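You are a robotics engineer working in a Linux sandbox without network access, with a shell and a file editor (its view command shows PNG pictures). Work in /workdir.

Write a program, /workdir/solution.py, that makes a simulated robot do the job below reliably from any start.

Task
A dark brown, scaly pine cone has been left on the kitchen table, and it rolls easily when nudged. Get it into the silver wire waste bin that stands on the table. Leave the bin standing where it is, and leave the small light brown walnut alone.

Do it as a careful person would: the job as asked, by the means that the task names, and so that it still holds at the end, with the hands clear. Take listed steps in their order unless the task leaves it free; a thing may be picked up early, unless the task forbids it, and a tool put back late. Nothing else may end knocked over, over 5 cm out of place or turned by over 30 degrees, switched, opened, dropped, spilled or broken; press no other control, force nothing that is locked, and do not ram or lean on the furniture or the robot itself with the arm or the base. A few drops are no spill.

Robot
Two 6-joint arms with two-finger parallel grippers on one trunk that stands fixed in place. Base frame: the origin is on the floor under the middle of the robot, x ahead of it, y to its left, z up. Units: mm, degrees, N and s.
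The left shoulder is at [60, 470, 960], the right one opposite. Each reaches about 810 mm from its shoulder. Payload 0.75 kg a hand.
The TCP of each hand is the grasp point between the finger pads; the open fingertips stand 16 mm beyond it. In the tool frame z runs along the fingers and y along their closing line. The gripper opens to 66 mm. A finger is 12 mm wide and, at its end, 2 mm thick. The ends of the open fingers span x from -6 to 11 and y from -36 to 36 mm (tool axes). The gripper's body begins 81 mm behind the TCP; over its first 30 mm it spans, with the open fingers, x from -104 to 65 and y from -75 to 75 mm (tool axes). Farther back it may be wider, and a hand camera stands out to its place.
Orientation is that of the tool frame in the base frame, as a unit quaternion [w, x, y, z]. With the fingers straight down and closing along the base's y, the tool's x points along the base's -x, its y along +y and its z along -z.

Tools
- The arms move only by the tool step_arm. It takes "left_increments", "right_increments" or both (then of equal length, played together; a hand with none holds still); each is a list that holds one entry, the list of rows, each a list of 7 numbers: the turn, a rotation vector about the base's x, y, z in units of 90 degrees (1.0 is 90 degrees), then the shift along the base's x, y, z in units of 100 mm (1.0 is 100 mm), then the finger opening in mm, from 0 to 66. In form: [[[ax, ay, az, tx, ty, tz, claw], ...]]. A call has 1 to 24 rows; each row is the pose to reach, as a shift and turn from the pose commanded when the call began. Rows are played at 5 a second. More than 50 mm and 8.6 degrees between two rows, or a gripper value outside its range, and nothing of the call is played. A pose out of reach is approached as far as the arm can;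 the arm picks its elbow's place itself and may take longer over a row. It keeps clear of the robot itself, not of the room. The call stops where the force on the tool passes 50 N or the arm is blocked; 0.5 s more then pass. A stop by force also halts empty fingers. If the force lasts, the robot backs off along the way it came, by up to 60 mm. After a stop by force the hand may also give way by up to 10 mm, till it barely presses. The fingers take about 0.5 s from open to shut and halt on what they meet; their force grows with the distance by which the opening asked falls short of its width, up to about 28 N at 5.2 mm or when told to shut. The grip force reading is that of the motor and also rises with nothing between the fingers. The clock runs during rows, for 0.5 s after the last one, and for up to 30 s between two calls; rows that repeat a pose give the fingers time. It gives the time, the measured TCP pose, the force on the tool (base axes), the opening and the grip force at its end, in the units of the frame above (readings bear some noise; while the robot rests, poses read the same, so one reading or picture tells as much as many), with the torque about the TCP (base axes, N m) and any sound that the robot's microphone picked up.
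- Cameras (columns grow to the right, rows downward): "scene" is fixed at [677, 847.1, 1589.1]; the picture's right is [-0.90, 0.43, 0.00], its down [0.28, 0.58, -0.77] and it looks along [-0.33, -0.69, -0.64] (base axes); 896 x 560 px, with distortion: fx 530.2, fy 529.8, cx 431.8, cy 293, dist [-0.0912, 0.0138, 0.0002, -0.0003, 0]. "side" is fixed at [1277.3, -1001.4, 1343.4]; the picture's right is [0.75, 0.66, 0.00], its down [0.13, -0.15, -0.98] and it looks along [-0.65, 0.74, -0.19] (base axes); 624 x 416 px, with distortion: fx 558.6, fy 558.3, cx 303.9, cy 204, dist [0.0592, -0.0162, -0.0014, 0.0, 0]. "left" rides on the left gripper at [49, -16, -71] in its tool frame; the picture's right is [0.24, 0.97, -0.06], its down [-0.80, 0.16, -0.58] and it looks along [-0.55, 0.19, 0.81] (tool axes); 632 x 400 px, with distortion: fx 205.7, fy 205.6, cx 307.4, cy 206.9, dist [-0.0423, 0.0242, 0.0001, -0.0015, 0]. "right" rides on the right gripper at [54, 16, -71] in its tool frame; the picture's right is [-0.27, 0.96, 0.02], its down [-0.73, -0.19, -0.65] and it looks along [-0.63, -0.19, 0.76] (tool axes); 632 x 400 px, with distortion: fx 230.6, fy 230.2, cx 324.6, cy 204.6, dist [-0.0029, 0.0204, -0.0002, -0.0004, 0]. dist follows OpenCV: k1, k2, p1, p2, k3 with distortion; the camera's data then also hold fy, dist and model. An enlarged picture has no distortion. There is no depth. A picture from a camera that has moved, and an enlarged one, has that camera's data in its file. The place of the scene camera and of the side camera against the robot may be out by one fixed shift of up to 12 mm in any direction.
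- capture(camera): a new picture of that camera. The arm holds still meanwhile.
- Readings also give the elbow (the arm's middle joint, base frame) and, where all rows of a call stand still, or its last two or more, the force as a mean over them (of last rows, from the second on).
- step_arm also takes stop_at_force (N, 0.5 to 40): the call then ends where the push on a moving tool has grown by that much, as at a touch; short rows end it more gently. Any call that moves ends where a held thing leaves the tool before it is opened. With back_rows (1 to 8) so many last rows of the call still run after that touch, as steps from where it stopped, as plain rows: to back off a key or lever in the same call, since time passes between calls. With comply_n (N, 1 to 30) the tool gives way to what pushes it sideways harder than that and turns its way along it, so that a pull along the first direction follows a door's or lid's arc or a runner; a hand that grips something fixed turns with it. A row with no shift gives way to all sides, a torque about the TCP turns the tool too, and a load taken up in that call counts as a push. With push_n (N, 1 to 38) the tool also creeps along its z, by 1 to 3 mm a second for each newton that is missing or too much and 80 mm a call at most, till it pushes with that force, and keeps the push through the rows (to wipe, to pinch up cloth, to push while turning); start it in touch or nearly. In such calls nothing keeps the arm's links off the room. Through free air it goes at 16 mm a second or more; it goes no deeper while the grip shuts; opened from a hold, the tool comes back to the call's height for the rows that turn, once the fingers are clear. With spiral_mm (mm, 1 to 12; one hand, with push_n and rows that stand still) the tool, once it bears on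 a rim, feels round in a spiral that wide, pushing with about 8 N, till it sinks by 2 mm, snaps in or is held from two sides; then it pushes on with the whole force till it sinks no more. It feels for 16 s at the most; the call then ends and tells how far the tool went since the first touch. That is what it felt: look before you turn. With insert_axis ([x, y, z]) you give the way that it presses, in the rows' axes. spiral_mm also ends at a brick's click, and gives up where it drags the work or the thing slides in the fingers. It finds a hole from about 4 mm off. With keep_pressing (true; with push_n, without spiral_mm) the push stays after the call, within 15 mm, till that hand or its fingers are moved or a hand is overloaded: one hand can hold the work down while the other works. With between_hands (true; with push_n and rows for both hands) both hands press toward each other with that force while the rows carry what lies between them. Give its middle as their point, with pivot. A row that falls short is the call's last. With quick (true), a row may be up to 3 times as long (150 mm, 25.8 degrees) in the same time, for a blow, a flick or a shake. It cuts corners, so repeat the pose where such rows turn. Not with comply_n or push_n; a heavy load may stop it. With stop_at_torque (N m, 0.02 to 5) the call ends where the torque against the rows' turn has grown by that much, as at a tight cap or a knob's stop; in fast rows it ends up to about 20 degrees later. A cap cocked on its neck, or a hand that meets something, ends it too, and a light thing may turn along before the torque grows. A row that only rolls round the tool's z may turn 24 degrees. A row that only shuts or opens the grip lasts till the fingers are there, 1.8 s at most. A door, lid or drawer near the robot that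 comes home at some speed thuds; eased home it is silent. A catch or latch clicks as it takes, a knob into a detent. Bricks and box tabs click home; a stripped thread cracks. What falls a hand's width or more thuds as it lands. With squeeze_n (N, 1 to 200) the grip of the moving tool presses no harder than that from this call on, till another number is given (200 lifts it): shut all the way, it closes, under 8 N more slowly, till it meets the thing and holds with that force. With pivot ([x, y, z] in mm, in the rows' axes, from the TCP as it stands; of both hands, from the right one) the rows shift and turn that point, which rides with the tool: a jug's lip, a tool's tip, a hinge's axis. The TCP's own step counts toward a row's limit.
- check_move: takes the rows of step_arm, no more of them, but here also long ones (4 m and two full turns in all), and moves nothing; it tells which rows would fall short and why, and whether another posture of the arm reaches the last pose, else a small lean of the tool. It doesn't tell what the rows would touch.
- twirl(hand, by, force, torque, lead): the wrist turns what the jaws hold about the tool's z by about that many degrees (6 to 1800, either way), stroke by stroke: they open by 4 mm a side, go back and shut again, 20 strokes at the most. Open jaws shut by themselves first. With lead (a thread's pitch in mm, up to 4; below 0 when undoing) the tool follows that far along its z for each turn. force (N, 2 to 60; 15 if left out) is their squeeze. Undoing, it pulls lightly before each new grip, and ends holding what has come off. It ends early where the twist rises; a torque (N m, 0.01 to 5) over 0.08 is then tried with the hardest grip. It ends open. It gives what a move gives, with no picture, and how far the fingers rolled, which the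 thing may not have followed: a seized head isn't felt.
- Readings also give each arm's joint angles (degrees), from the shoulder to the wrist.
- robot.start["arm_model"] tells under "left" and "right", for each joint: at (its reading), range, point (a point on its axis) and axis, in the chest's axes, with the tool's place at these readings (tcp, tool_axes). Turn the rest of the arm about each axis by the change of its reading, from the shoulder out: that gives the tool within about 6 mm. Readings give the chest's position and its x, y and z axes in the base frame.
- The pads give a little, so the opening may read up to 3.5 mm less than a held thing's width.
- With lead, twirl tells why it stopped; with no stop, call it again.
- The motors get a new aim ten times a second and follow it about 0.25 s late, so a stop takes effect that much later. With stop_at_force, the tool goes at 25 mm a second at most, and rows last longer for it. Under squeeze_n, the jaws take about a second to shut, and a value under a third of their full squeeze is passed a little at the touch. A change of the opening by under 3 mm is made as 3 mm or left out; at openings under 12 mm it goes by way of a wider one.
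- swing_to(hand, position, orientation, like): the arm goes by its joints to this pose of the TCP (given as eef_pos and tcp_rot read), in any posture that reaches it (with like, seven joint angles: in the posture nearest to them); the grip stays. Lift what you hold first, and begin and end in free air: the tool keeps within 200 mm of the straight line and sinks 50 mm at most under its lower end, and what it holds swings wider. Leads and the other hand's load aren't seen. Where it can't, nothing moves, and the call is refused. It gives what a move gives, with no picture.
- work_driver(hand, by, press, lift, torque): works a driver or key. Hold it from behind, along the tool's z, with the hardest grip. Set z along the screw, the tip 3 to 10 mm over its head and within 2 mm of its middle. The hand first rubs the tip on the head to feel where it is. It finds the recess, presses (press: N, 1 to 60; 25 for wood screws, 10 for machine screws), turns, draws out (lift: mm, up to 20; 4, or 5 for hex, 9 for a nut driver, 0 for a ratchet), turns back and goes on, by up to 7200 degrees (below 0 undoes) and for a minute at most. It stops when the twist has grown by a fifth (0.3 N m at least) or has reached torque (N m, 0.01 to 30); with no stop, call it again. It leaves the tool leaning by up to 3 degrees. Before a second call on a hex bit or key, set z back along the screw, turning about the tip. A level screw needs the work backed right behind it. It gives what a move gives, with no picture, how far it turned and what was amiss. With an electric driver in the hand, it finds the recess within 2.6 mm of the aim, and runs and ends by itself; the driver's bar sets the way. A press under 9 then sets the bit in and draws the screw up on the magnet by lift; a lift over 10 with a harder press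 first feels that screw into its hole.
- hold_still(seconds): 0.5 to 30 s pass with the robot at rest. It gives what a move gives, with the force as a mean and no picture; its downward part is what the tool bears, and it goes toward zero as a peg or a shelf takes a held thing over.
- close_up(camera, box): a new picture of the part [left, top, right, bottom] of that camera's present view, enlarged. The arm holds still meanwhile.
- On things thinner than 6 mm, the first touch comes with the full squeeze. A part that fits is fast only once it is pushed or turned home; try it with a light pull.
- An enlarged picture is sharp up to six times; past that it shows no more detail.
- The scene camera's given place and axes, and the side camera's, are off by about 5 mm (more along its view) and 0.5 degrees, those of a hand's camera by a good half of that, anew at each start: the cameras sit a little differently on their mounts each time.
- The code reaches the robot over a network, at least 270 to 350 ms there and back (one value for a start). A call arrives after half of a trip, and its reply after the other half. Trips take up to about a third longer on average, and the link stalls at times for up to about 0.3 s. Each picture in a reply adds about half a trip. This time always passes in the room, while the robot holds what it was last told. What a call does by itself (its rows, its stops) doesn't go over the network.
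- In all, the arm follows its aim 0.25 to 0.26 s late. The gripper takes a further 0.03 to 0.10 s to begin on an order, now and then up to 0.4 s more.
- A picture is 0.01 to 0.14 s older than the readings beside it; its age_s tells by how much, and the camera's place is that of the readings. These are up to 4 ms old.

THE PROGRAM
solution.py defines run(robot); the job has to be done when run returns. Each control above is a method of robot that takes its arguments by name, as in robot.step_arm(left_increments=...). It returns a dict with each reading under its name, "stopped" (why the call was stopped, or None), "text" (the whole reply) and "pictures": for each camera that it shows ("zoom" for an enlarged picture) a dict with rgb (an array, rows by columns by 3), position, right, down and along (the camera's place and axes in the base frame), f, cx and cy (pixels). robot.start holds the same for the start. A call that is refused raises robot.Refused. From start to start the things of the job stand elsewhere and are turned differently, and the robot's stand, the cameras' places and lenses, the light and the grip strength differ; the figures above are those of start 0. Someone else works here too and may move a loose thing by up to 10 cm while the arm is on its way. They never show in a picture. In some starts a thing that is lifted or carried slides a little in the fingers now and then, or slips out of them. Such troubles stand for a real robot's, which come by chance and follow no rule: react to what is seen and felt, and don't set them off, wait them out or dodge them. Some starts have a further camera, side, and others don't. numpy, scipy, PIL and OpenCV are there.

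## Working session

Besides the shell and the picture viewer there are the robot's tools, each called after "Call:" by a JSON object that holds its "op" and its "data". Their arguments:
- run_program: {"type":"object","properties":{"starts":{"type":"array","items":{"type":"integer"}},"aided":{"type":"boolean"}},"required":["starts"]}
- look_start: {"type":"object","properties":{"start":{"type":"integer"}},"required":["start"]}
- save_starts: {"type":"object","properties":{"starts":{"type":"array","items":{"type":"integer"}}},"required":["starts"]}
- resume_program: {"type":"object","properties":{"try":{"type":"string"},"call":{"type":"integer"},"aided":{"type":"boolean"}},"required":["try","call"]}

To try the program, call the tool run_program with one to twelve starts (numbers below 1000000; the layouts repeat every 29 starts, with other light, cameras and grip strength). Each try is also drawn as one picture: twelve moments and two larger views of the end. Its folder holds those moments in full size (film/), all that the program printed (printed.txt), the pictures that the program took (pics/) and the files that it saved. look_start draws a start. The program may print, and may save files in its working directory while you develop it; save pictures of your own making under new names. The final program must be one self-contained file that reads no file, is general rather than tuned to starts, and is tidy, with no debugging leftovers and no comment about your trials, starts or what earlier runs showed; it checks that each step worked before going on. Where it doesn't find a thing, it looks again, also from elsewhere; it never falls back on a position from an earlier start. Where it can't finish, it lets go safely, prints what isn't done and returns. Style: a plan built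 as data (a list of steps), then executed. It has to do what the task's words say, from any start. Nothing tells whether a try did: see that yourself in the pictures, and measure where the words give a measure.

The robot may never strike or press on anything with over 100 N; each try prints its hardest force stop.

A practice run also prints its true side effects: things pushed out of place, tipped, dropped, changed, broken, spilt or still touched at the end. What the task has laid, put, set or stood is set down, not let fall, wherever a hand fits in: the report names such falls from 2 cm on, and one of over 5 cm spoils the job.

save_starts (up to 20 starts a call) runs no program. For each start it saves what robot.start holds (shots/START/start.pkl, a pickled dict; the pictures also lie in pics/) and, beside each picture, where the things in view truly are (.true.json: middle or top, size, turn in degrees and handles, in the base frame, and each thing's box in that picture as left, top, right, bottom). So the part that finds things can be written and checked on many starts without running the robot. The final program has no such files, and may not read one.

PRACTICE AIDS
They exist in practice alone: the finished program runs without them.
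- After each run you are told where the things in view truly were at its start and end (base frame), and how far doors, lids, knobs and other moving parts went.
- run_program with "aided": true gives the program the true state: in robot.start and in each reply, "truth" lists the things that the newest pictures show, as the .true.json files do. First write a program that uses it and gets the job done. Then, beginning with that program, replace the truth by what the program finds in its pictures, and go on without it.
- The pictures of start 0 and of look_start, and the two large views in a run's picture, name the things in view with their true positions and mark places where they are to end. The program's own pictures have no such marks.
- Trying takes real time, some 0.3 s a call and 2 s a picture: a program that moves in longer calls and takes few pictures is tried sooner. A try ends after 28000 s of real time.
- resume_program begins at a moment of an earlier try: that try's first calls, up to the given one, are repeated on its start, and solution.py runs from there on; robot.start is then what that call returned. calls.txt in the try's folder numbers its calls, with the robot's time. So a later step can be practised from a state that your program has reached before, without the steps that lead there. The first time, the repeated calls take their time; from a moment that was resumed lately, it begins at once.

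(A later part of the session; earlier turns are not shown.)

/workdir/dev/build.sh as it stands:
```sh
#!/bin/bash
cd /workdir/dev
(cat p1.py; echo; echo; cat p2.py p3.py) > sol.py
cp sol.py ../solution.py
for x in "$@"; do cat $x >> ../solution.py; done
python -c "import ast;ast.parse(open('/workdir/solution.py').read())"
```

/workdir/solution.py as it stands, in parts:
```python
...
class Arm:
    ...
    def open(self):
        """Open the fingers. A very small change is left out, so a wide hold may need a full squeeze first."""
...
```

Call:
{"op": "run_program", "data": {"starts": [2023,2024,2025,2026,2027,2028], "aided": true}}

```text
start 2023: the program ran to its end; ended at 151 s after 56 calls; force stops 0; side effects: none; picture: runs/040_start2023/film.png
truly, at the start (base frame, mm): pine cone middle [487.0, 206.0, 795.0], turned -115.0 degrees; wire waste basket middle [393.0, -146.0, 884.0], turned -47.0 degrees
truly, at the end (base frame, mm): pine cone middle [712.0, 2.0, 785.0], turned 159.0 degrees; wire waste basket middle [393.0, -146.0, 884.0], turned -47.0 degrees
Setback: the cone slipped out of the fingers.
Setback: no hand can get at the cone.
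Setback: no hand can get at the cone.
Setback: no hand can get at the cone.
Setback: no hand can get at the cone.
Setback: no hand can get at the cone.
Setback: no hand can get at the cone.
Setback: no hand can get at the cone.
Not done: the pine cone has not been seen in the bin.

start 2024: the program ran to its end; ended at 465 s after 319 calls; force stops 0; side effects: pine cone on the floor; picture: runs/040_start2024/film.png
truly, at the start (base frame, mm): pine cone middle [256.0, -74.0, 780.0], turned 29.0 degrees; wire waste basket middle [440.0, 181.0, 876.0], turned 170.0 degrees
truly, at the end (base frame, mm): wire waste basket middle [440.0, 181.0, 876.0], turned 170.0 degrees
Setback: the cone is no longer where it was.
Setback: the cone slipped out of the fingers.
Setback: the cone is not to be seen on the table.
Setback: the cone is not to be seen on the table.
Setback: the cone is not to be seen on the table.
Setback: the cone is not to be seen on the table.
Setback: the cone is not to be seen on the table.
Setback: the cone is not to be seen on the table.
Setback: the cone is not to be seen on the table.
Not done: the pine cone has not been seen in the bin.

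start 2025: the program ran to its end; ended at 476 s after 336 calls; force stops 0; side effects: pine cone on the floor; picture: runs/040_start2025/film.png
truly, at the start (base frame, mm): pine cone middle [493.0, -197.0, 781.0], turned -141.0 degrees; wire waste basket middle [566.0, 37.0, 889.0], turned 55.0 degrees
truly, at the end (base frame, mm): pine cone middle [1972.0, -795.0, 21.0], turned -37.0 degrees; wire waste basket middle [566.0, 37.0, 889.0], turned 55.0 degrees
Setback: the cone slipped out of the fingers.
Setback: the cone is not to be seen on the table.
Setback: the cone is not to be seen on the table.
Setback: the cone is not to be seen on the table.
Setback: the cone is not to be seen on the table.
Setback: the cone is not to be seen on the table.
Setback: the cone is not to be seen on the table.
Setback: the cone is not to be seen on the table.
Setback: the cone is not to be seen on the table.
Not done: the pine cone has not been seen in the bin.

start 2026: the program ran to its end; ended at 179 s after 90 calls; force stops 0; side effects: none; picture: runs/040_start2026/film.png
truly, at the start (base frame, mm): pine cone middle [395.0, -113.0, 797.0], turned -154.0 degrees; wire waste basket middle [536.0, 223.0, 898.0], turned -87.0 degrees
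truly, at the end (base frame, mm): pine cone middle [566.0, 190.0, 790.0], turned -76.0 degrees; wire waste basket middle [536.0, 223.0, 898.0], turned -87.0 degrees
Setback: the cone slipped out of the fingers.
Done: the pine cone lies in the bin.

start 2027: the program ran to its end; ended at 173 s after 90 calls; force stops 0; side effects: none; picture: runs/040_start2027/film.png
truly, at the start (base frame, mm): pine cone middle [432.0, -236.0, 785.0], turned 88.0 degrees; wire waste basket middle [367.0, 133.0, 881.0], turned -100.0 degrees
truly, at the end (base frame, mm): pine cone middle [317.0, 134.0, 778.0], turned 35.0 degrees; wire waste basket middle [367.0, 133.0, 881.0], turned -100.0 degrees
Setback: the cone slipped out of the fingers.
Done: the pine cone lies in the bin.

start 2028: the program ran to its end; ended at 288 s after 142 calls; force stops 0; side effects: none; picture: runs/040_start2028/film.png
truly, at the start (base frame, mm): pine cone middle [528.0, -61.0, 794.0], turned -124.0 degrees; wire waste basket middle [593.0, 237.0, 897.0], turned -79.0 degrees
truly, at the end (base frame, mm): pine cone middle [626.0, 191.0, 788.0], turned 58.0 degrees; wire waste basket middle [593.0, 237.0, 897.0], turned -79.0 degrees
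Setback: the cone slipped out of the fingers.
Setback: the left hand cannot get at the cone.
Done: the pine cone lies in the bin.
```

View /workdir/runs/040_start2025/film.png

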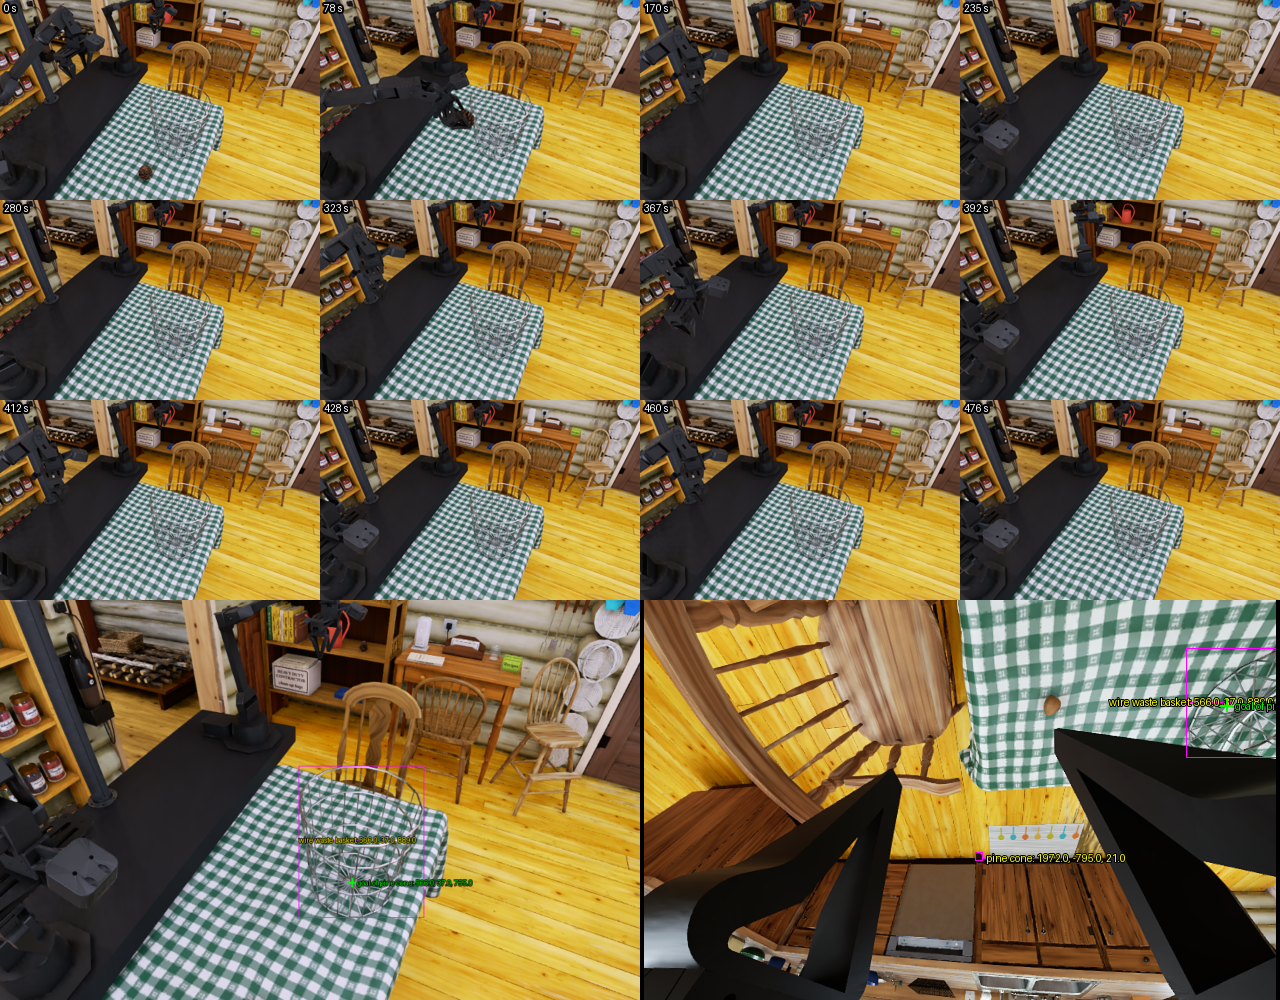

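```bash
cd /workdir; for s in 2023 2024 2025 2026 2027 2028; do echo == $s; grep -nE "FAKE|DROP|track|bin" runs/040_start$s/log.txt | head -24 | cut -c1-200; done; cat dev/xlog.py
```

```text
== 2023
3: [bin 0.204] find_bin 7.6s [ 393.3 -150.3  750. ] R117.7 None None
5:FAKE [440.7 281.6 782. ] [ 408.8 -228.8  750. ]
9: [bin 0.181] track_bin 2.9s [ 393.2 -150.4  750. ] R117.8 True None
10: [bin 0.191] track_bin 2.9s [ 393.3 -150.4  750. ] R117.6 False None
11: [bin 0.184] track_bin 2.7s [ 393.1 -150.4  750. ] R117.4 False None
12: [blob25 1.00]  [blob13 1.00]  [bin 0.183] track_bin 3.1s [ 393.3 -150.3  750. ] R117.6 False None
30:!! DROP [ 499.1   61.2 1093.8]
31:!! carry_to_bin Setback('the cone slipped out of the fingers')
35: [bin 0.204] find_bin 8.5s [ 394.1 -141.9  757.4] R116.7 None [ 3. 12.  0.]
40: [bin 0.204] find_bin 8.4s [ 394.  -141.9  757.4] R116.8 None [ 3. 12.  0.]
45: [bin 0.203] find_bin 7.4s [ 394.1 -141.9  757.4] R116.7 None [ 3. 12.  0.]
50: [bin 0.203] find_bin 7.3s [ 394.  -141.9  757.4] R116.8 None [ 3. 12.  0.]
55: [bin 0.203] find_bin 6.4s [ 394.  -141.9  757.4] R116.8 None [ 3. 12.  0.]
60: [bin 0.205] find_bin 7.4s [ 394.1 -141.9  757.4] R116.7 None [ 3. 12.  0.]
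65: [bin 0.203] find_bin 7.5s [ 394.  -141.9  757.4] R116.8 None [ 3. 12.  0.]
70: [bin 0.203] find_bin 7.1s [ 394.  -141.9  757.4] R116.7 None [ 3. 12.  0.]
== 2024
3: [bin 0.218] find_bin 5.7s [445.6 166.9 750. ] R123.1 None None
5:FAKE [ 259.6 -180.1  782. ] [374.7 129.7 750. ]
9: [bin 0.217] track_bin 2.8s [445.7 166.7 750. ] R123.2 True None
10: [bin 0.215] track_bin 2.6s [445.8 166.6 750. ] R123.2 False None
11: [bin 0.213] track_bin 2.7s [445.7 166.8 750. ] R123.1 False None
15: [bin 0.218] find_bin 6.0s [445.8 166.6 750. ] R123.2 None None
20: [bin 0.215] track_bin 2.8s [445.9 166.6 750. ] R123.1 False None
21: [bin 0.214] track_bin 2.9s [445.7 166.8 750. ] R123.1 False None
22: [blob25 1.00]  [blob13 1.00]  m0.41 m0.41 m0.41 m0.89 m0.42 m0.42 m0.42 [bin 0.213] track_bin 2.5s [445.7 166.8 750. ] R123.1 False None
40:!! DROP [ 367.5   -9.3 1087.9]
41:!! carry_to_bin Setback('the cone slipped out of the fingers')
45: [bin 0.216] find_bin 5.2s [446.8 180.8 741.1] R124.4 None [4.5 6.8 0. ]
49: [bin 0.216] find_bin 5.3s [446.4 181.5 741.1] R124.3 None [4.5 6.8 0. ]
53: [bin 0.215] find_bin 5.6s [446.4 181.5 741.1] R124.3 None [4.5 6.8 0. ]
57: [bin 0.217] find_bin 5.7s [446.4 181.5 741.1] R124.3 None [4.5 6.8 0. ]
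61: [bin 0.216] find_bin 5.6s [446.8 180.8 741.1] R124.5 None [4.5 6.8 0. ]
65: [bin 0.217] find_bin 5.4s [446.8 180.8 741.1] R124.5 None [4.5 6.8 0. ]
69: [bin 0.217] find_bin 6.4s [446.8 180.8 741.1] R124.4 None [4.5 6.8 0. ]
== 2025
3: [bin 0.211] find_bin 7.4s [562.7  40.6 750. ] R131.1 None None
5:FAKE [ 552.5 -268.3  782. ] [561.3 -39.3 750. ]
9: [bin 0.195] track_bin 3.1s [562.7  40.8 750. ] R131.2 True None
10: [bin 0.189] track_bin 2.7s [562.7  40.7 750. ] R131.1 False None
11: [bin 0.188] track_bin 2.7s [562.7  40.7 750. ] R131.1 False None
12: [blob25 0.76]  [blob13 0.21]  [bin 0.213] track_bin 3.2s [562.6  40.7 750. ] R131.1 False None
13: [blob25 1.00]  [blob13 0.13]  m0.57 m0.49 m0.59 m0.60 m0.97 m1.11 m0.58 [bin 0.196] track_bin 3.1s [562.7  40.7 750. ] R131.1 False None
31:!! DROP [ 543.  -107.8 1131.7]
32:!! carry_to_bin Setback('the cone slipped out of the fingers')
36: [bin 0.204] find_bin 6.4s [562.   35.2 745.6] R131.9 None [ 0. -9.  0.]
40: [bin 0.207] find_bin 6.1s [562.   35.2 745.6] R131.9 None [ 0. -9.  0.]
44: [bin 0.205] find_bin 6.8s [562.   35.1 745.6] R131.9 None [ 0. -9.  0.]
48: [bin 0.206] find_bin 5.8s [562.   35.  745.6] R131.8 None [ 0. -9.  0.]
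52: [bin 0.204] find_bin 6.7s [562.   35.  745.6] R131.8 None [ 0. -9.  0.]
56: [bin 0.205] find_bin 6.2s [562.   35.1 745.6] R131.9 None [ 0. -9.  0.]
60: [bin 0.206] find_bin 7.2s [562.   35.1 745.6] R131.9 None [ 0. -9.  0.]
64: [bin 0.205] find_bin 6.0s [562.   35.1 745.6] R131.9 None [ 0. -9.  0.]
== 2026
3: [bin 0.243] find_bin 7.0s [533.6 242.9 750. ] R133.7 None None
5:FAKE [458.  -28.1 782. ] [596.9 291.8 750. ]
9: [bin 0.242] track_bin 2.8s [533.6 242.9 750. ] R133.7 True None
10: [bin 0.241] track_bin 2.7s [533.5 242.9 750. ] R133.7 False None
11: [bin 0.246] track_bin 2.7s [533.7 242.8 750. ] R133.7 False None
12: [blob25 1.00]  [blob13 0.96]  [bin 0.244] track_bin 3.1s [533.6 242.8 750. ] R133.7 False None
29:!! DROP [ 407.1 -106.4  817.5]
34: [bin 0.245] find_bin 5.9s [543.6 228.8 760.5] R132.0 None [ 4.8 -3.6  0. ]
39: [bin 0.245] track_bin 2.6s [543.6 228.9 760.5] R132.0 False [ 4.8 -3.6  0. ]
40: [bin 0.244] track_bin 2.7s [543.6 228.9 760.5] R132.0 False [ 4.8 -3.6  0. ]
41: [blob25 0.95]  [blob13 0.98]  m1.51 m0.59 m0.58 m0.58 m1.00 m1.13 m1.13 [bin 0.245] track_bin 3.0s [543.6 228.9 760.5] R132.0 False [ 4.8 -3.6  0. ]
42: [blob25 1.00]  [blob13 0.33]  m1.52 m0.68 m0.66 m0.67 m0.69 m1.17 m0.70 [bin 0.245] track_bin 2.5s [543.6 228.9 760.5] R132.0 False [ 4.8 -3.6  0. ]
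60: [bin 0.232] track_bin 2.6s [528.7 229.  761.5] R131.8 False [-10.8  -2.4   0. ]
61:carry_to_bin 2.8s left t=155 [ 581.2  199.3 1125.8] miss [  5.8  -3.1 -22.8] w 58.9 
62:lower_into_bin 0.1s left t=164 [575.7 203.2 954. ] miss [-1.8 -1.5 -0.3] w 58.9 
69: [bin 0.250] find_bin 6.8s [528.7 228.9 761.5] R131.8 None [-10.8  -2.4   0. ]
== 2027
3: [bin 0.226] find_bin 5.9s [365.9 140.4 750. ] R123.1 None None
5:FAKE [ 351.2 -164.5  782. ] [330.5 212.1 750. ]
9: [bin 0.220] track_bin 2.8s [366.2 140.5 750. ] R123.2 True None
10: [bin 0.222] track_bin 2.7s [366.1 140.5 750. ] R123.2 False None
11: [bin 0.225] track_bin 2.9s [365.7 140.6 750. ] R123.0 False None
12: [blob25 1.00]  [blob13 0.99]  [bin 0.222] track_bin 3.1s [366.1 140.4 750. ] R123.2 False None
29:!! DROP [ 427.  -241.4  813. ]
34: [bin 0.226] find_bin 5.5s [362.4 118.9 749.2] R123.2 None [ -3. -21.   0.]
39: [bin 0.223] track_bin 3.0s [362.7 118.9 749.2] R123.3 False [ -3. -21.   0.]
40: [bin 0.223] track_bin 3.0s [362.8 118.9 749.2] R123.3 False [ -3. -21.   0.]
58: [bin 0.214] track_bin 2.9s [357.2 116.6 750.1] R123.2 False [ -9. -24.   0.]
59:carry_to_bin 3.1s right t=146 [ 376.1  156.4 1109.9] miss [ -3.8   1.1 -10.2] w 59.5 
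60:lower_into_bin 0.2s right t=155 [374.6 156.4 929.2] miss [-5.2  2.5 -3.7] w 59.5 
67: [bin 0.220] find_bin 5.9s [357.1 116.4 750.1] R123.2 None [ -9. -24.   0.]
== 2028
3: [bin 0.211] find_bin 7.5s [595.1 245.  750. ] R129.7 None None
5:FAKE [ 503.5 -145.8  782. ] [519.9 217.6 750. ]
9: [bin 0.217] track_bin 3.0s [595.1 245.  750. ] R129.7 True None
10: [bin 0.218] track_bin 3.2s [595.3 245.2 750. ] R129.7 False None
11: [bin 0.218] track_bin 2.7s [595.  244.9 750. ] R129.7 False None
12: [blob25 0.80]  [blob13 0.38]  [bin 0.218] track_bin 3.1s [595.2 244.8 750. ] R130.0 False None
29:!! DROP [ 538.2  -53.9 1103.8]
34: [bin 0.212] find_bin 7.3s [590.2 231.5 755.1] R129.1 None [ -6. -15.   0.]
39: [bin 0.219] track_bin 3.0s [590.1 231.5 755.1] R129.1 False [ -6. -15.   0.]
40: [bin 0.220] track_bin 2.6s [590.1 231.5 755.1] R129.1 False [ -6. -15.   0.]
44: [bin 0.212] find_bin 6.1s [590.2 231.5 755.1] R129.1 None [ -6. -15.   0.]
49: [bin 0.217] track_bin 2.7s [590.3 231.6 755.1] R129.0 False [ -6. -15.   0.]
50: [bin 0.218] track_bin 2.4s [590.1 231.1 755.1] R129.5 False [ -6. -15.   0.]
78: [bin 0.220] track_bin 3.7s [590.8 229.2 757.2] R128.7 False [ -6. -18.   0.]
79: [bin 0.221] track_bin 3.3s [590.6 229.1 757.2] R128.8 False [ -6. -18.   0.]
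97: [bin 0.191] track_bin 3.0s [590.7 241.2 757.5] R128.8 False [-6. -6.  0.]
98:carry_to_bin 3.2s left t=264 [ 636.7  218.4 1129.7] miss [-1.7 -2.6 -8.2] w 55.8 
99:lower_into_bin 0.1s left t=273 [636.5 219.8 948.8] miss [-2.5 -1.5 -1.6] w 55.8 
106: [bin 0.217] find_bin 8.6s [590.7 240.8 757.5] R129.2 None [-6. -6.  0.]


import time as _t
LOG=open('log.txt','w')
np.set_printoptions(precision=1,suppress=True,linewidth=200)
def log(*a): print(*a,file=LOG,flush=True)
def _wrap(name):
    f=getattr(Job,name)
    def g(self,*a):
        t=_t.process_time()
        try: r=f(self,*a)
        except Exception as e:
            log('!!',name,repr(e));raise
        o=[name,'%.1fs'%(_t.process_time()-t)];s=self.scene
        if a and isinstance(a[0],Arm):
            A=a[0];o+=[A.side,'t=%.0f'%A.readings['time'],A.pose.position,'miss',A.heading(A.pose.position).inv().apply(A.pose.position-A.commanded.position),'w',A.width,A.readings.get('heard') or '']
        if name in('find_bin','track_bin','calibrate'): o+=[s.bin.foot,'R%.1f'%s.bin.radius,r,self.camera_shift]
        if name in('find_walnut','find_cone','hover_over_cone','calibrate') and s.cone: o+=['cone',s.cone.centre,s.cone.axis,'wal',s.walnut,self.posture]
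        log(*o);return r
    setattr(Job,name,g)
for n in 'track_bin clear_hand find_bin find_cone find_walnut hover_over_cone close_in calibrate straddle_cone grip_cone lift_cone set_cone_down carry_to_bin lower_into_bin let_cone_go'.split(): _wrap(n)
_fit=fit_cone
def fit_cone(o,g):
    r=_fit(o,g)
    if len(o)>1: log('   fit n%d m%.2f R%.1f sl%.2f'%(len(o[-1].normals),r.misfit,r.cone.radius,r.cone.slimness),r.cone.centre,r.cone.axis,r.skew.as_rotvec(degrees=True),'jump %.1f'%np.linalg.norm(r.cone.centre-g.centre))
    else: LOG.write(' m%.2f'%r.misfit)
    return r
_sb=spot_bin
def spot_bin(*a):
    r=_sb(*a);LOG.write(' [bin %.3f] '%(r.support if r else 0));return r
_bl=spot_blob
def spot_blob(*a):
    r=_bl(*a);LOG.write(' [blob%d %.2f] '%(a[3],r[1]));return r
_cr=Arm.creep
def _creep(self,*a):
    t=self.readings['time'];m=_cr(self,*a)
    log('   creep %.0fs'%(self.readings['time']-t),a[0],'miss',m,'tilt %.1f'%np.degrees(np.arccos(-self.pose.forward[2])));return m
Arm.creep=_creep
def _wa(n):
    f=getattr(Arm,n)
    def g(self,*a): f(self,*a);log('   '+n,self.width,self.readings.get('heard') or '','T' if 'thud' in self.readings['text'] else '')
    setattr(Arm,n,g)
for n in 'open shut rock'.split(): _wa(n)
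_sk=Arm.sink_until_borne
def _sink(self,l):
    mv=self.move;H=[]
    def m(*a,**k): mv(*a,**k);H.append(round(self.pose.position[2]-l-12,1))
    H.append(round(self.pose.position[2]-l-12,1));self.move=m
    try: _sk(self,l)
    finally: del self.move
    log('   sink',*H,'tilt %.1f'%np.degrees(np.arccos(-self.pose.forward[2])))
Arm.sink_until_borne=_sink
_pl=Arm.play
def _play(self,poses,**k):
    c=self.commanded;j=self.readings[self.side+'_joint angles']
    r=_pl(self,poses,**k)
    t=self.readings['text']
    if r or 'reach' in t or 'short' in t or np.linalg.norm(self.pose.position-poses[-1].position)>55:
        log('   CUT',r,repr(t),'\n    from',c.position,c.rotation.as_euler('ZYZ',degrees=True),j,*['\n      %s %s'%(p.position,p.rotation.as_euler('ZYZ',degrees=True)) for p in poses])
    return r
Arm.play=_play
```

```bash
cd /workdir/dev; ./build.sh; cd ..; cmp solution.py dev/sol.py && echo same; wc solution.py; grep -nE "log\(|LOG|FAKE|DROP|truth|open\(['\"]|pickle|imwrite|\.save" solution.py; python -m pyflakes solution.py 2>&1 | head; tail -18 solution.py; md5sum solution.py
```

```text
same
 1163  6406 55755 solution.py
376:        image = cv2.GaussianBlur(np.log(view.rgb + 25), (0, 0), max(0.5, 0.8 * scale))
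python3.13: No module named pyflakes
        print(f"Setback: {setback}.")
        return False
    return True


def run(robot):
    job = Job(robot)
    for attempts_left in range(ATTEMPTS, -1, -1):
        if not execute(job, survey_plan):
            continue
        if job.scene.cone_in_bin:
            print("Done: the pine cone lies in the bin.")
            return
        if attempts_left:
            execute(job, delivery_plan)
    execute(job, letting_go_plan)
    execute(job, clearing_plan)
    print("Not done: the pine cone has not been seen in the bin.")
555599f2aa605abf816d239f40a71a11  solution.py
```

Call:
{"op": "run_program", "data": {"starts": [7000,7001,7002,7003,7004,7005,7006,7007,7008,7009,7010,7011]}}

```text
start 7000: the program ran to its end; ended at 90 s after 46 calls; force stops 0; side effects: none; picture: runs/041_start7000/film.png
truly, at the start (base frame, mm): pine cone middle [644.0, -722.0, 796.0], turned 79.0 degrees; wire waste basket middle [370.0, -845.0, 897.0], turned 114.0 degrees
truly, at the end (base frame, mm): pine cone middle [397.0, -871.0, 801.0], turned 61.0 degrees; wire waste basket middle [370.0, -845.0, 897.0], turned 114.0 degrees
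Done: the pine cone lies in the bin.

start 7001: the program ran to its end; ended at 92 s after 46 calls; force stops 0; side effects: none; picture: runs/041_start7001/film.png
truly, at the start (base frame, mm): pine cone middle [459.0, 181.0, 798.0], turned 94.0 degrees; wire waste basket middle [471.0, -70.0, 903.0], turned 160.0 degrees; walnut middle [462.0, 394.0, 775.0], turned 179.0 degrees
truly, at the end (base frame, mm): pine cone middle [448.0, -25.0, 791.0], turned 2.0 degrees; wire waste basket middle [471.0, -71.0, 903.0], turned 160.0 degrees; walnut middle [462.0, 394.0, 775.0], turned 179.0 degrees
Done: the pine cone lies in the bin.

start 7002: the program ran to its end; ended at 112 s after 56 calls; force stops 0; side effects: none; picture: runs/041_start7002/film.png
truly, at the start (base frame, mm): pine cone middle [254.0, -41.0, 794.0], turned -117.0 degrees; wire waste basket middle [482.0, 344.0, 883.0], turned 92.0 degrees
truly, at the end (base frame, mm): pine cone middle [492.0, 396.0, 790.0], turned 62.0 degrees; wire waste basket middle [483.0, 344.0, 883.0], turned 92.0 degrees
Done: the pine cone lies in the bin.

start 7003: the program ran to its end; ended at 85 s after 38 calls; force stops 0; side effects: none; picture: runs/041_start7003/film.png
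truly, at the start (base frame, mm): pine cone middle [352.0, -187.0, 783.0], turned -40.0 degrees; wire waste basket middle [438.0, 114.0, 874.0], turned -87.0 degrees
truly, at the end (base frame, mm): pine cone middle [442.0, 85.0, 777.0], turned -38.0 degrees; wire waste basket middle [438.0, 114.0, 874.0], turned -87.0 degrees; walnut middle [304.0, -362.0, 762.0], turned -4.0 degrees
Done: the pine cone lies in the bin.

start 7004: the program ran to its end; ended at 93 s after 46 calls; force stops 0; side effects: none; picture: runs/041_start7004/film.png
truly, at the start (base frame, mm): pine cone middle [587.0, 134.0, 797.0], turned 34.0 degrees; wire waste basket middle [779.0, 465.0, 904.0], turned -10.0 degrees
truly, at the end (base frame, mm): pine cone middle [753.0, 464.0, 790.0], turned 88.0 degrees; wire waste basket middle [779.0, 465.0, 904.0], turned -10.0 degrees
Done: the pine cone lies in the bin.

start 7005: the program ran to its end; ended at 86 s after 43 calls; force stops 0; side effects: none; picture: runs/041_start7005/film.png
truly, at the start (base frame, mm): pine cone middle [319.0, -75.0, 790.0], turned -105.0 degrees; wire waste basket middle [547.0, 234.0, 885.0], turned 164.0 degrees
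truly, at the end (base frame, mm): pine cone middle [516.0, 259.0, 782.0], turned -146.0 degrees; wire waste basket middle [547.0, 234.0, 885.0], turned 164.0 degrees
Done: the pine cone lies in the bin.

start 7006: the program ran to its end; ended at 178 s after 94 calls; force stops 0; side effects: none; picture: runs/041_start7006/film.png
truly, at the start (base frame, mm): pine cone middle [588.0, -155.0, 781.0], turned 4.0 degrees; wire waste basket middle [541.0, 198.0, 889.0], turned -21.0 degrees
truly, at the end (base frame, mm): pine cone middle [574.0, 244.0, 779.0], turned -84.0 degrees; wire waste basket middle [541.0, 198.0, 889.0], turned -21.0 degrees
Done: the pine cone lies in the bin.

start 7007: the program ran to its end; ended at 76 s after 35 calls; force stops 0; side effects: none; picture: runs/041_start7007/film.png
truly, at the start (base frame, mm): pine cone middle [416.0, 11.0, 784.0], turned -157.0 degrees; wire waste basket middle [461.0, 273.0, 872.0], turned -31.0 degrees
truly, at the end (base frame, mm): pine cone middle [436.0, 281.0, 776.0], turned -110.0 degrees; wire waste basket middle [461.0, 273.0, 872.0], turned -31.0 degrees
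Done: the pine cone lies in the bin.

start 7008: the program ran to its end; ended at 84 s after 39 calls; force stops 0; side effects: none; picture: runs/041_start7008/film.png
truly, at the start (base frame, mm): pine cone middle [291.0, -329.0, 789.0], turned -54.0 degrees; wire waste basket middle [425.0, 133.0, 895.0], turned 77.0 degrees
truly, at the end (base frame, mm): pine cone middle [413.0, 109.0, 785.0], turned -35.0 degrees; wire waste basket middle [425.0, 133.0, 895.0], turned 77.0 degrees; walnut middle [379.0, -411.0, 771.0], turned 1.0 degrees
Done: the pine cone lies in the bin.

start 7009: the program ran to its end; ended at 85 s after 45 calls; force stops 0; side effects: none; picture: runs/041_start7009/film.png
truly, at the start (base frame, mm): pine cone middle [484.0, -90.0, 789.0], turned -148.0 degrees; wire waste basket middle [554.0, 167.0, 883.0], turned 46.0 degrees
truly, at the end (base frame, mm): pine cone middle [564.0, 108.0, 782.0], turned 164.0 degrees; wire waste basket middle [553.0, 166.0, 883.0], turned 46.0 degrees
Done: the pine cone lies in the bin.

start 7010: the program ran to its end; ended at 85 s after 37 calls; force stops 0; side effects: none; picture: runs/041_start7010/film.png
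truly, at the start (base frame, mm): pine cone middle [363.0, -191.0, 778.0], turned 133.0 degrees; wire waste basket middle [464.0, 89.0, 880.0], turned -15.0 degrees
truly, at the end (base frame, mm): pine cone middle [471.0, 74.0, 775.0], turned 147.0 degrees; wire waste basket middle [465.0, 90.0, 880.0], turned -15.0 degrees; walnut middle [337.0, -331.0, 759.0], turned -2.0 degrees
Done: the pine cone lies in the bin.

start 7011: the program ran to its end; ended at 83 s after 40 calls; force stops 0; side effects: none; picture: runs/041_start7011/film.png
truly, at the start (base frame, mm): pine cone middle [487.0, 206.0, 795.0], turned -115.0 degrees; wire waste basket middle [393.0, -146.0, 884.0], turned -47.0 degrees
truly, at the end (base frame, mm): pine cone middle [416.0, -100.0, 790.0], turned 97.0 degrees; wire waste basket middle [393.0, -147.0, 884.0], turned -47.0 degrees
Done: the pine cone lies in the bin.
```

View /workdir/runs/041_start7006/film.png

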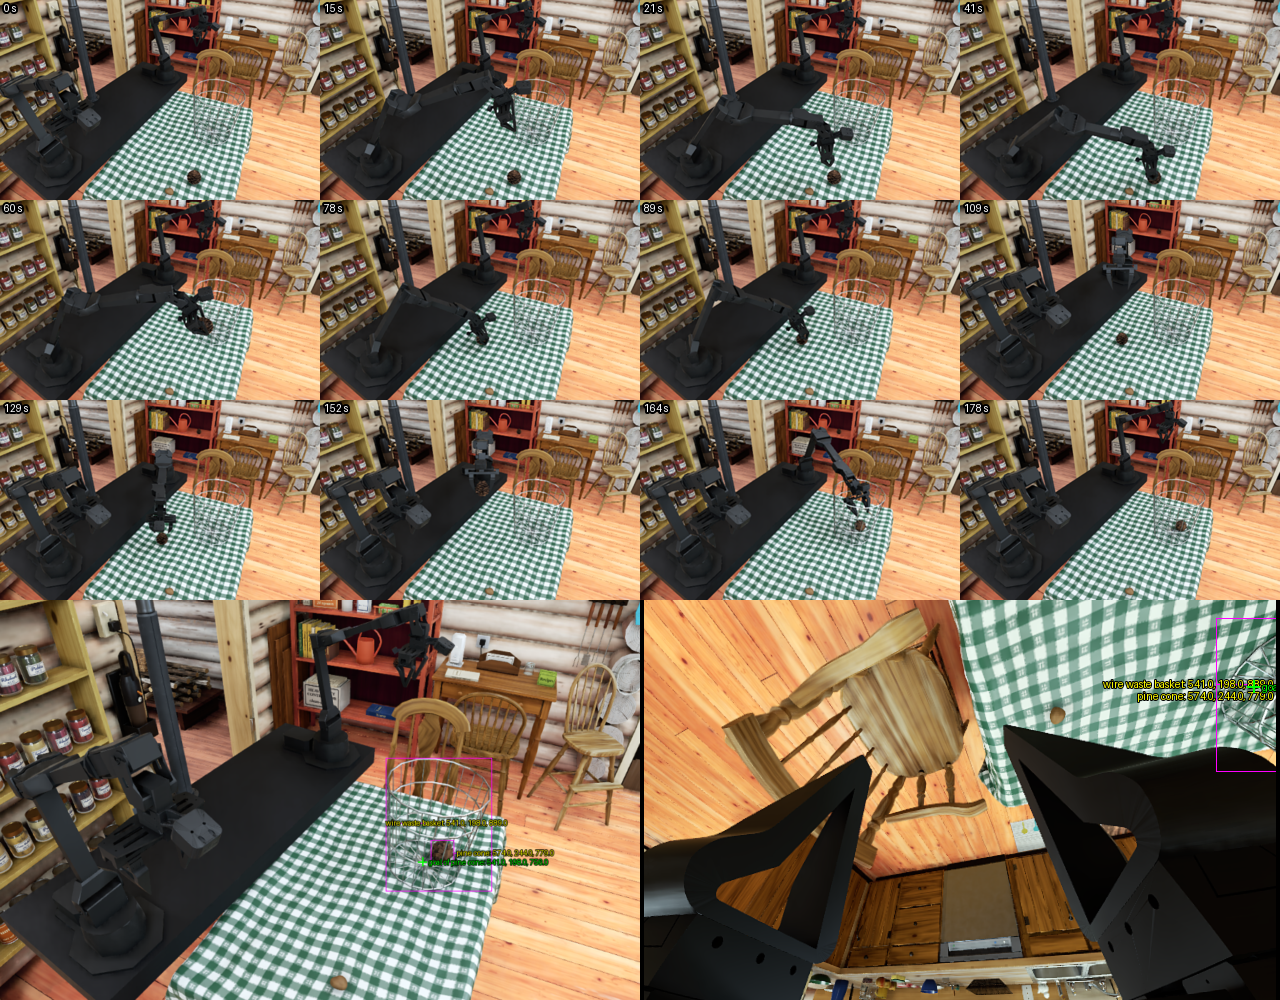

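Call:
{"op": "run_program", "data": {"starts": [7012,7013,7014,7015,7016,7017,7018,7019,7020,7021,7022,7023]}}

```text
start 7012: the program ran to its end; ended at 89 s after 43 calls; force stops 0; side effects: none; picture: runs/042_start7012/film.png
truly, at the start (base frame, mm): pine cone middle [256.0, -74.0, 780.0], turned 29.0 degrees; wire waste basket middle [440.0, 181.0, 876.0], turned 170.0 degrees
truly, at the end (base frame, mm): pine cone middle [423.0, 197.0, 774.0], turned -101.0 degrees; wire waste basket middle [440.0, 181.0, 876.0], turned 170.0 degrees
Done: the pine cone lies in the bin.

start 7013: the program ran to its end; ended at 105 s after 62 calls; force stops 0; side effects: none; picture: runs/042_start7013/film.png
truly, at the start (base frame, mm): pine cone middle [493.0, -197.0, 781.0], turned -141.0 degrees; wire waste basket middle [566.0, 37.0, 889.0], turned 55.0 degrees; walnut middle [471.0, -353.0, 763.0], turned -5.0 degrees
truly, at the end (base frame, mm): pine cone middle [548.0, 32.0, 777.0], turned 2.0 degrees; wire waste basket middle [566.0, 38.0, 889.0], turned 55.0 degrees
Done: the pine cone lies in the bin.

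start 7014: the program ran to its end; ended at 100 s after 52 calls; force stops 0; side effects: none; picture: runs/042_start7014/film.png
truly, at the start (base frame, mm): pine cone middle [395.0, -113.0, 797.0], turned -154.0 degrees; wire waste basket middle [536.0, 223.0, 898.0], turned -87.0 degrees
truly, at the end (base frame, mm): pine cone middle [497.0, 246.0, 790.0], turned -130.0 degrees; wire waste basket middle [536.0, 223.0, 898.0], turned -87.0 degrees
Done: the pine cone lies in the bin.

start 7015: the program ran to its end; ended at 99 s after 48 calls; force stops 0; side effects: none; picture: runs/042_start7015/film.png
truly, at the start (base frame, mm): pine cone middle [432.0, -236.0, 785.0], turned 88.0 degrees; wire waste basket middle [367.0, 133.0, 881.0], turned -100.0 degrees
truly, at the end (base frame, mm): pine cone middle [345.0, 114.0, 778.0], turned 166.0 degrees; wire waste basket middle [367.0, 133.0, 881.0], turned -100.0 degrees
Done: the pine cone lies in the bin.

start 7016: the program ran to its end; ended at 208 s after 107 calls; force stops 0; side effects: none; picture: runs/042_start7016/film.png
truly, at the start (base frame, mm): pine cone middle [528.0, -61.0, 794.0], turned -124.0 degrees; wire waste basket middle [593.0, 237.0, 897.0], turned -79.0 degrees
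truly, at the end (base frame, mm): pine cone middle [636.0, 220.0, 788.0], turned 105.0 degrees; wire waste basket middle [593.0, 237.0, 897.0], turned -79.0 degrees
Done: the pine cone lies in the bin.

start 7017: the program ran to its end; ended at 181 s after 106 calls; force stops 0; side effects: none; picture: runs/042_start7017/film.png
truly, at the start (base frame, mm): pine cone middle [530.0, -58.0, 794.0], turned 6.0 degrees; wire waste basket middle [471.0, 246.0, 887.0], turned -1.0 degrees
truly, at the end (base frame, mm): pine cone middle [461.0, 264.0, 784.0], turned 59.0 degrees; wire waste basket middle [471.0, 246.0, 887.0], turned -1.0 degrees
Done: the pine cone lies in the bin.

start 7018: the program ran to its end; ended at 85 s after 39 calls; force stops 0; side effects: none; picture: runs/042_start7018/film.png
truly, at the start (base frame, mm): pine cone middle [318.0, -115.0, 784.0], turned -110.0 degrees; wire waste basket middle [543.0, 330.0, 889.0], turned 165.0 degrees
truly, at the end (base frame, mm): pine cone middle [600.0, 321.0, 789.0], turned -59.0 degrees; wire waste basket middle [544.0, 330.0, 889.0], turned 165.0 degrees
Done: the pine cone lies in the bin.

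start 7019: the program ran to its end; ended at 180 s after 107 calls; force stops 0; side effects: none; picture: runs/042_start7019/film.png
truly, at the start (base frame, mm): pine cone middle [581.0, -32.0, 793.0], turned 33.0 degrees; wire waste basket middle [502.0, 234.0, 899.0], turned -8.0 degrees
truly, at the end (base frame, mm): pine cone middle [530.0, 276.0, 791.0], turned 1.0 degrees; wire waste basket middle [503.0, 234.0, 899.0], turned -8.0 degrees
Done: the pine cone lies in the bin.

start 7020: the program ran to its end; ended at 82 s after 38 calls; force stops 0; side effects: none; picture: runs/042_start7020/film.png
truly, at the start (base frame, mm): pine cone middle [598.0, 260.0, 781.0], turned -116.0 degrees; wire waste basket middle [533.0, 1.0, 877.0], turned -144.0 degrees
truly, at the end (base frame, mm): pine cone middle [520.0, 55.0, 772.0], turned -131.0 degrees; wire waste basket middle [533.0, 1.0, 877.0], turned -144.0 degrees; walnut middle [344.0, 338.0, 759.0], turned -134.0 degrees
Done: the pine cone lies in the bin.

start 7021: the program ran to its end; ended at 103 s after 56 calls; force stops 0; side effects: none; picture: runs/042_start7021/film.png
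truly, at the start (base frame, mm): pine cone middle [334.0, -218.0, 788.0], turned 108.0 degrees; wire waste basket middle [601.0, 79.0, 881.0], turned 30.0 degrees
truly, at the end (base frame, mm): pine cone middle [548.0, 65.0, 783.0], turned -53.0 degrees; wire waste basket middle [600.0, 79.0, 881.0], turned 30.0 degrees
Done: the pine cone lies in the bin.

start 7022: the program ran to its end; ended at 98 s after 55 calls; force stops 0; side effects: none; picture: runs/042_start7022/film.png
truly, at the start (base frame, mm): pine cone middle [332.0, -61.0, 784.0], turned 8.0 degrees; wire waste basket middle [376.0, 147.0, 885.0], turned 75.0 degrees
truly, at the end (base frame, mm): pine cone middle [358.0, 136.0, 778.0], turned -79.0 degrees; wire waste basket middle [376.0, 147.0, 885.0], turned 75.0 degrees
Done: the pine cone lies in the bin.

start 7023: the program ran to its end; ended at 87 s after 44 calls; force stops 0; side effects: none; picture: runs/042_start7023/film.png
truly, at the start (base frame, mm): pine cone middle [414.0, -30.0, 787.0], turned 113.0 degrees; wire waste basket middle [497.0, 222.0, 890.0], turned 87.0 degrees
truly, at the end (base frame, mm): pine cone middle [481.0, 234.0, 779.0], turned 28.0 degrees; wire waste basket middle [497.0, 222.0, 890.0], turned 87.0 degrees
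Done: the pine cone lies in the bin.
```

Call:
{"op": "run_program", "data": {"starts": [7024,7025,7026,7027,7028,12345,88211,193457,360911,555007,781234,923456]}}

```text
start 7024: the program ran to its end; ended at 103 s after 57 calls; force stops 0; side effects: none; picture: runs/043_start7024/film.png
truly, at the start (base frame, mm): pine cone middle [666.0, 390.0, 786.0], turned 40.0 degrees; wire waste basket middle [451.0, -30.0, 895.0], turned -170.0 degrees
truly, at the end (base frame, mm): pine cone middle [472.0, -93.0, 791.0], turned -6.0 degrees; wire waste basket middle [452.0, -31.0, 895.0], turned -170.0 degrees
Done: the pine cone lies in the bin.

start 7025: the program ran to its end; ended at 78 s after 35 calls; force stops 0; side effects: none; picture: runs/043_start7025/film.png
truly, at the start (base frame, mm): pine cone middle [369.0, -295.0, 797.0], turned 112.0 degrees; wire waste basket middle [426.0, 50.0, 898.0], turned -111.0 degrees
truly, at the end (base frame, mm): pine cone middle [408.0, 2.0, 788.0], turned 147.0 degrees; wire waste basket middle [426.0, 51.0, 898.0], turned -111.0 degrees; walnut middle [390.0, -397.0, 774.0], turned 6.0 degrees
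Done: the pine cone lies in the bin.

start 7026: the program ran to its end; ended at 108 s after 58 calls; force stops 0; side effects: none; picture: runs/043_start7026/film.png
truly, at the start (base frame, mm): pine cone middle [434.0, 83.0, 788.0], turned -57.0 degrees; wire waste basket middle [468.0, -339.0, 887.0], turned 38.0 degrees
truly, at the end (base frame, mm): pine cone middle [504.0, -336.0, 792.0], turned -97.0 degrees; wire waste basket middle [468.0, -338.0, 887.0], turned 38.0 degrees
Done: the pine cone lies in the bin.

start 7027: the program ran to its end; ended at 92 s after 52 calls; force stops 0; side effects: none; picture: runs/043_start7027/film.png
truly, at the start (base frame, mm): pine cone middle [423.0, -176.0, 793.0], turned -166.0 degrees; wire waste basket middle [422.0, 198.0, 890.0], turned 48.0 degrees; walnut middle [440.0, -371.0, 774.0], turned 1.0 degrees
truly, at the end (base frame, mm): pine cone middle [382.0, 158.0, 791.0], turned -74.0 degrees; wire waste basket middle [421.0, 197.0, 890.0], turned 48.0 degrees; walnut middle [440.0, -370.0, 774.0], turned 1.0 degrees
Done: the pine cone lies in the bin.

start 7028: the program ran to its end; ended at 91 s after 47 calls; force stops 0; side effects: none; picture: runs/043_start7028/film.png
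truly, at the start (base frame, mm): pine cone middle [334.0, -507.0, 789.0], turned 9.0 degrees; wire waste basket middle [591.0, -186.0, 890.0], turned -49.0 degrees
truly, at the end (base frame, mm): pine cone middle [586.0, -191.0, 785.0], turned 157.0 degrees; wire waste basket middle [591.0, -186.0, 890.0], turned -49.0 degrees
Done: the pine cone lies in the bin.

start 12345: the program ran to its end; ended at 89 s after 47 calls; force stops 0; side effects: none; picture: runs/043_start12345/film.png
truly, at the start (base frame, mm): pine cone middle [484.0, -90.0, 789.0], turned -148.0 degrees; wire waste basket middle [554.0, 167.0, 883.0], turned 46.0 degrees
truly, at the end (base frame, mm): pine cone middle [582.0, 122.0, 782.0], turned -178.0 degrees; wire waste basket middle [554.0, 166.0, 883.0], turned 46.0 degrees
Done: the pine cone lies in the bin.

start 88211: the program ran to its end; ended at 88 s after 43 calls; force stops 0; side effects: none; picture: runs/043_start88211/film.png
truly, at the start (base frame, mm): pine cone middle [487.0, 206.0, 795.0], turned -115.0 degrees; wire waste basket middle [393.0, -146.0, 884.0], turned -47.0 degrees
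truly, at the end (base frame, mm): pine cone middle [375.0, -151.0, 790.0], turned -92.0 degrees; wire waste basket middle [393.0, -147.0, 884.0], turned -47.0 degrees
Done: the pine cone lies in the bin.

start 193457: the program ran to its end; ended at 99 s after 55 calls; force stops 0; side effects: none; picture: runs/043_start193457/film.png
truly, at the start (base frame, mm): pine cone middle [528.0, -61.0, 794.0], turned -124.0 degrees; wire waste basket middle [593.0, 237.0, 897.0], turned -79.0 degrees
truly, at the end (base frame, mm): pine cone middle [580.0, 193.0, 788.0], turned -6.0 degrees; wire waste basket middle [593.0, 237.0, 897.0], turned -79.0 degrees
Done: the pine cone lies in the bin.

start 360911: the program ran to its end; ended at 102 s after 55 calls; force stops 0; side effects: none; picture: runs/043_start360911/film.png
truly, at the start (base frame, mm): pine cone middle [666.0, 390.0, 786.0], turned 40.0 degrees; wire waste basket middle [451.0, -30.0, 895.0], turned -170.0 degrees
truly, at the end (base frame, mm): pine cone middle [472.0, -71.0, 791.0], turned 8.0 degrees; wire waste basket middle [452.0, -30.0, 895.0], turned -170.0 degrees
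Done: the pine cone lies in the bin.

start 555007: the program ran to its end; ended at 95 s after 49 calls; force stops 0; side effects: none; picture: runs/043_start555007/film.png
truly, at the start (base frame, mm): pine cone middle [414.0, -30.0, 787.0], turned 113.0 degrees; wire waste basket middle [497.0, 222.0, 890.0], turned 87.0 degrees
truly, at the end (base frame, mm): pine cone middle [458.0, 244.0, 779.0], turned 25.0 degrees; wire waste basket middle [497.0, 222.0, 890.0], turned 87.0 degrees
Done: the pine cone lies in the bin.

start 781234: the program ran to its end; ended at 84 s after 41 calls; force stops 0; side effects: none; picture: runs/043_start781234/film.png
truly, at the start (base frame, mm): pine cone middle [334.0, -218.0, 788.0], turned 108.0 degrees; wire waste basket middle [601.0, 79.0, 881.0], turned 30.0 degrees
truly, at the end (base frame, mm): pine cone middle [625.0, 110.0, 783.0], turned 171.0 degrees; wire waste basket middle [600.0, 78.0, 881.0], turned 30.0 degrees
Done: the pine cone lies in the bin.

start 923456: the program ran to its end; ended at 86 s after 45 calls; force stops 0; side effects: none; picture: runs/043_start923456/film.png
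truly, at the start (base frame, mm): pine cone middle [423.0, -176.0, 793.0], turned -166.0 degrees; wire waste basket middle [422.0, 198.0, 890.0], turned 48.0 degrees; walnut middle [440.0, -371.0, 774.0], turned 1.0 degrees
truly, at the end (base frame, mm): pine cone middle [375.0, 160.0, 796.0], turned -110.0 degrees; wire waste basket middle [421.0, 197.0, 890.0], turned 48.0 degrees; walnut middle [440.0, -370.0, 774.0], turned 1.0 degrees
Done: the pine cone lies in the bin.
```

View /workdir/runs/043_start923456/film.png

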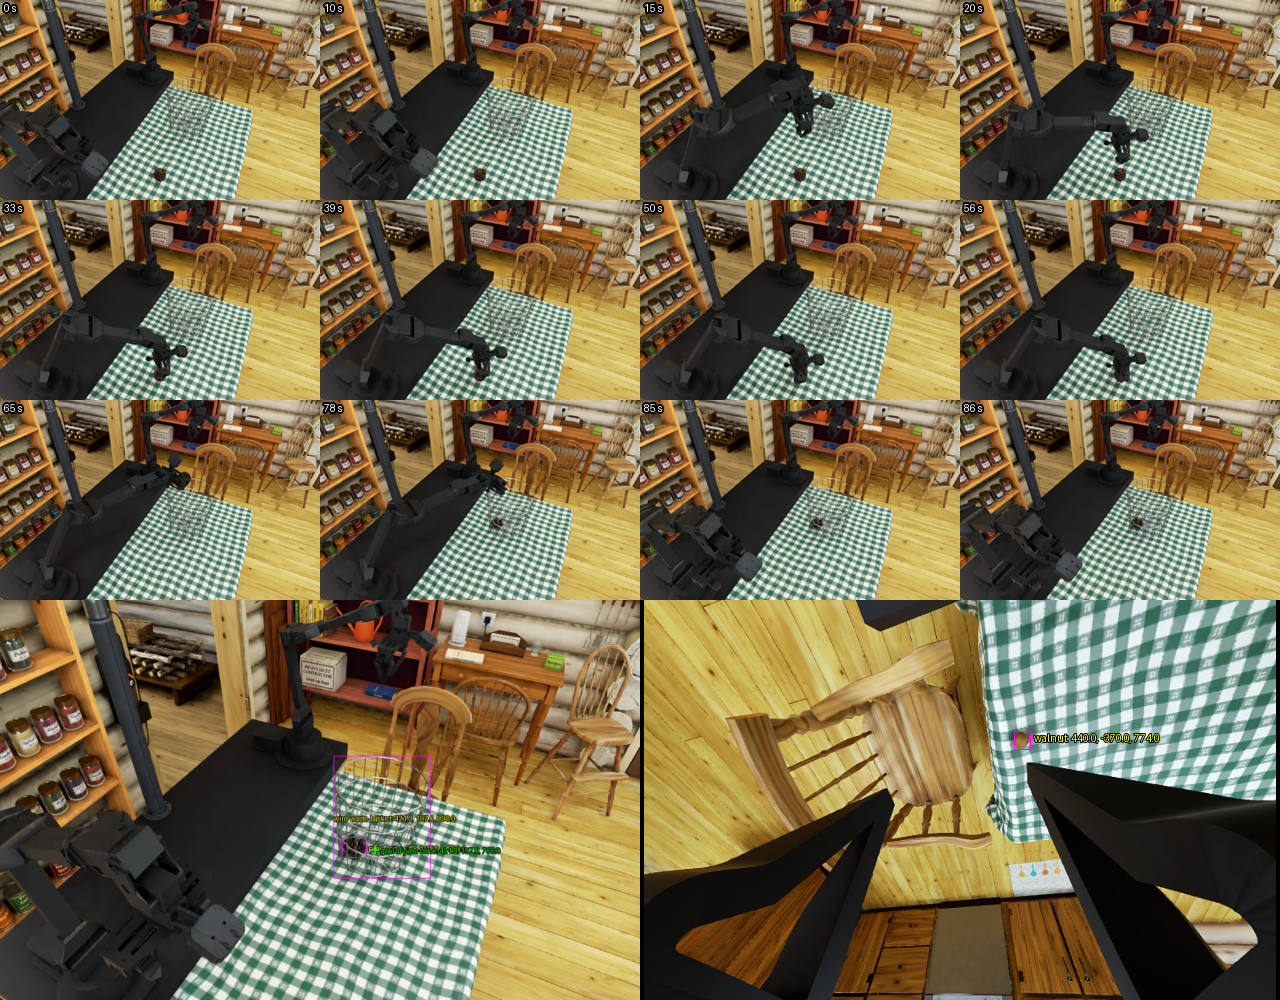

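```bash
cd /workdir; md5sum solution.py; cat runs/04[123]_*/printed.txt | sort | uniq -c; python - <<'E'
import ast,re
src=open('/workdir/solution.py').read();t=ast.parse(src)
names=[n.name for n in ast.walk(t) if isinstance(n,(ast.FunctionDef,ast.ClassDef))]
names+=[a.asname or a.name for n in ast.walk(t) if isinstance(n,(ast.Import,ast.ImportFrom)) for a in n.names]
names+=[x.id for n in t.body if isinstance(n,ast.Assign) for tg in n.targets for x in ast.walk(tg) if isinstance(x,ast.Name)]
print('used once only:',[n for n in set(names) if len(re.findall(r'\b'+n+r'\b',src))<2])
E
```

```text
555599f2aa605abf816d239f40a71a11  solution.py
     36 Done: the pine cone lies in the bin.
used once only: []
```

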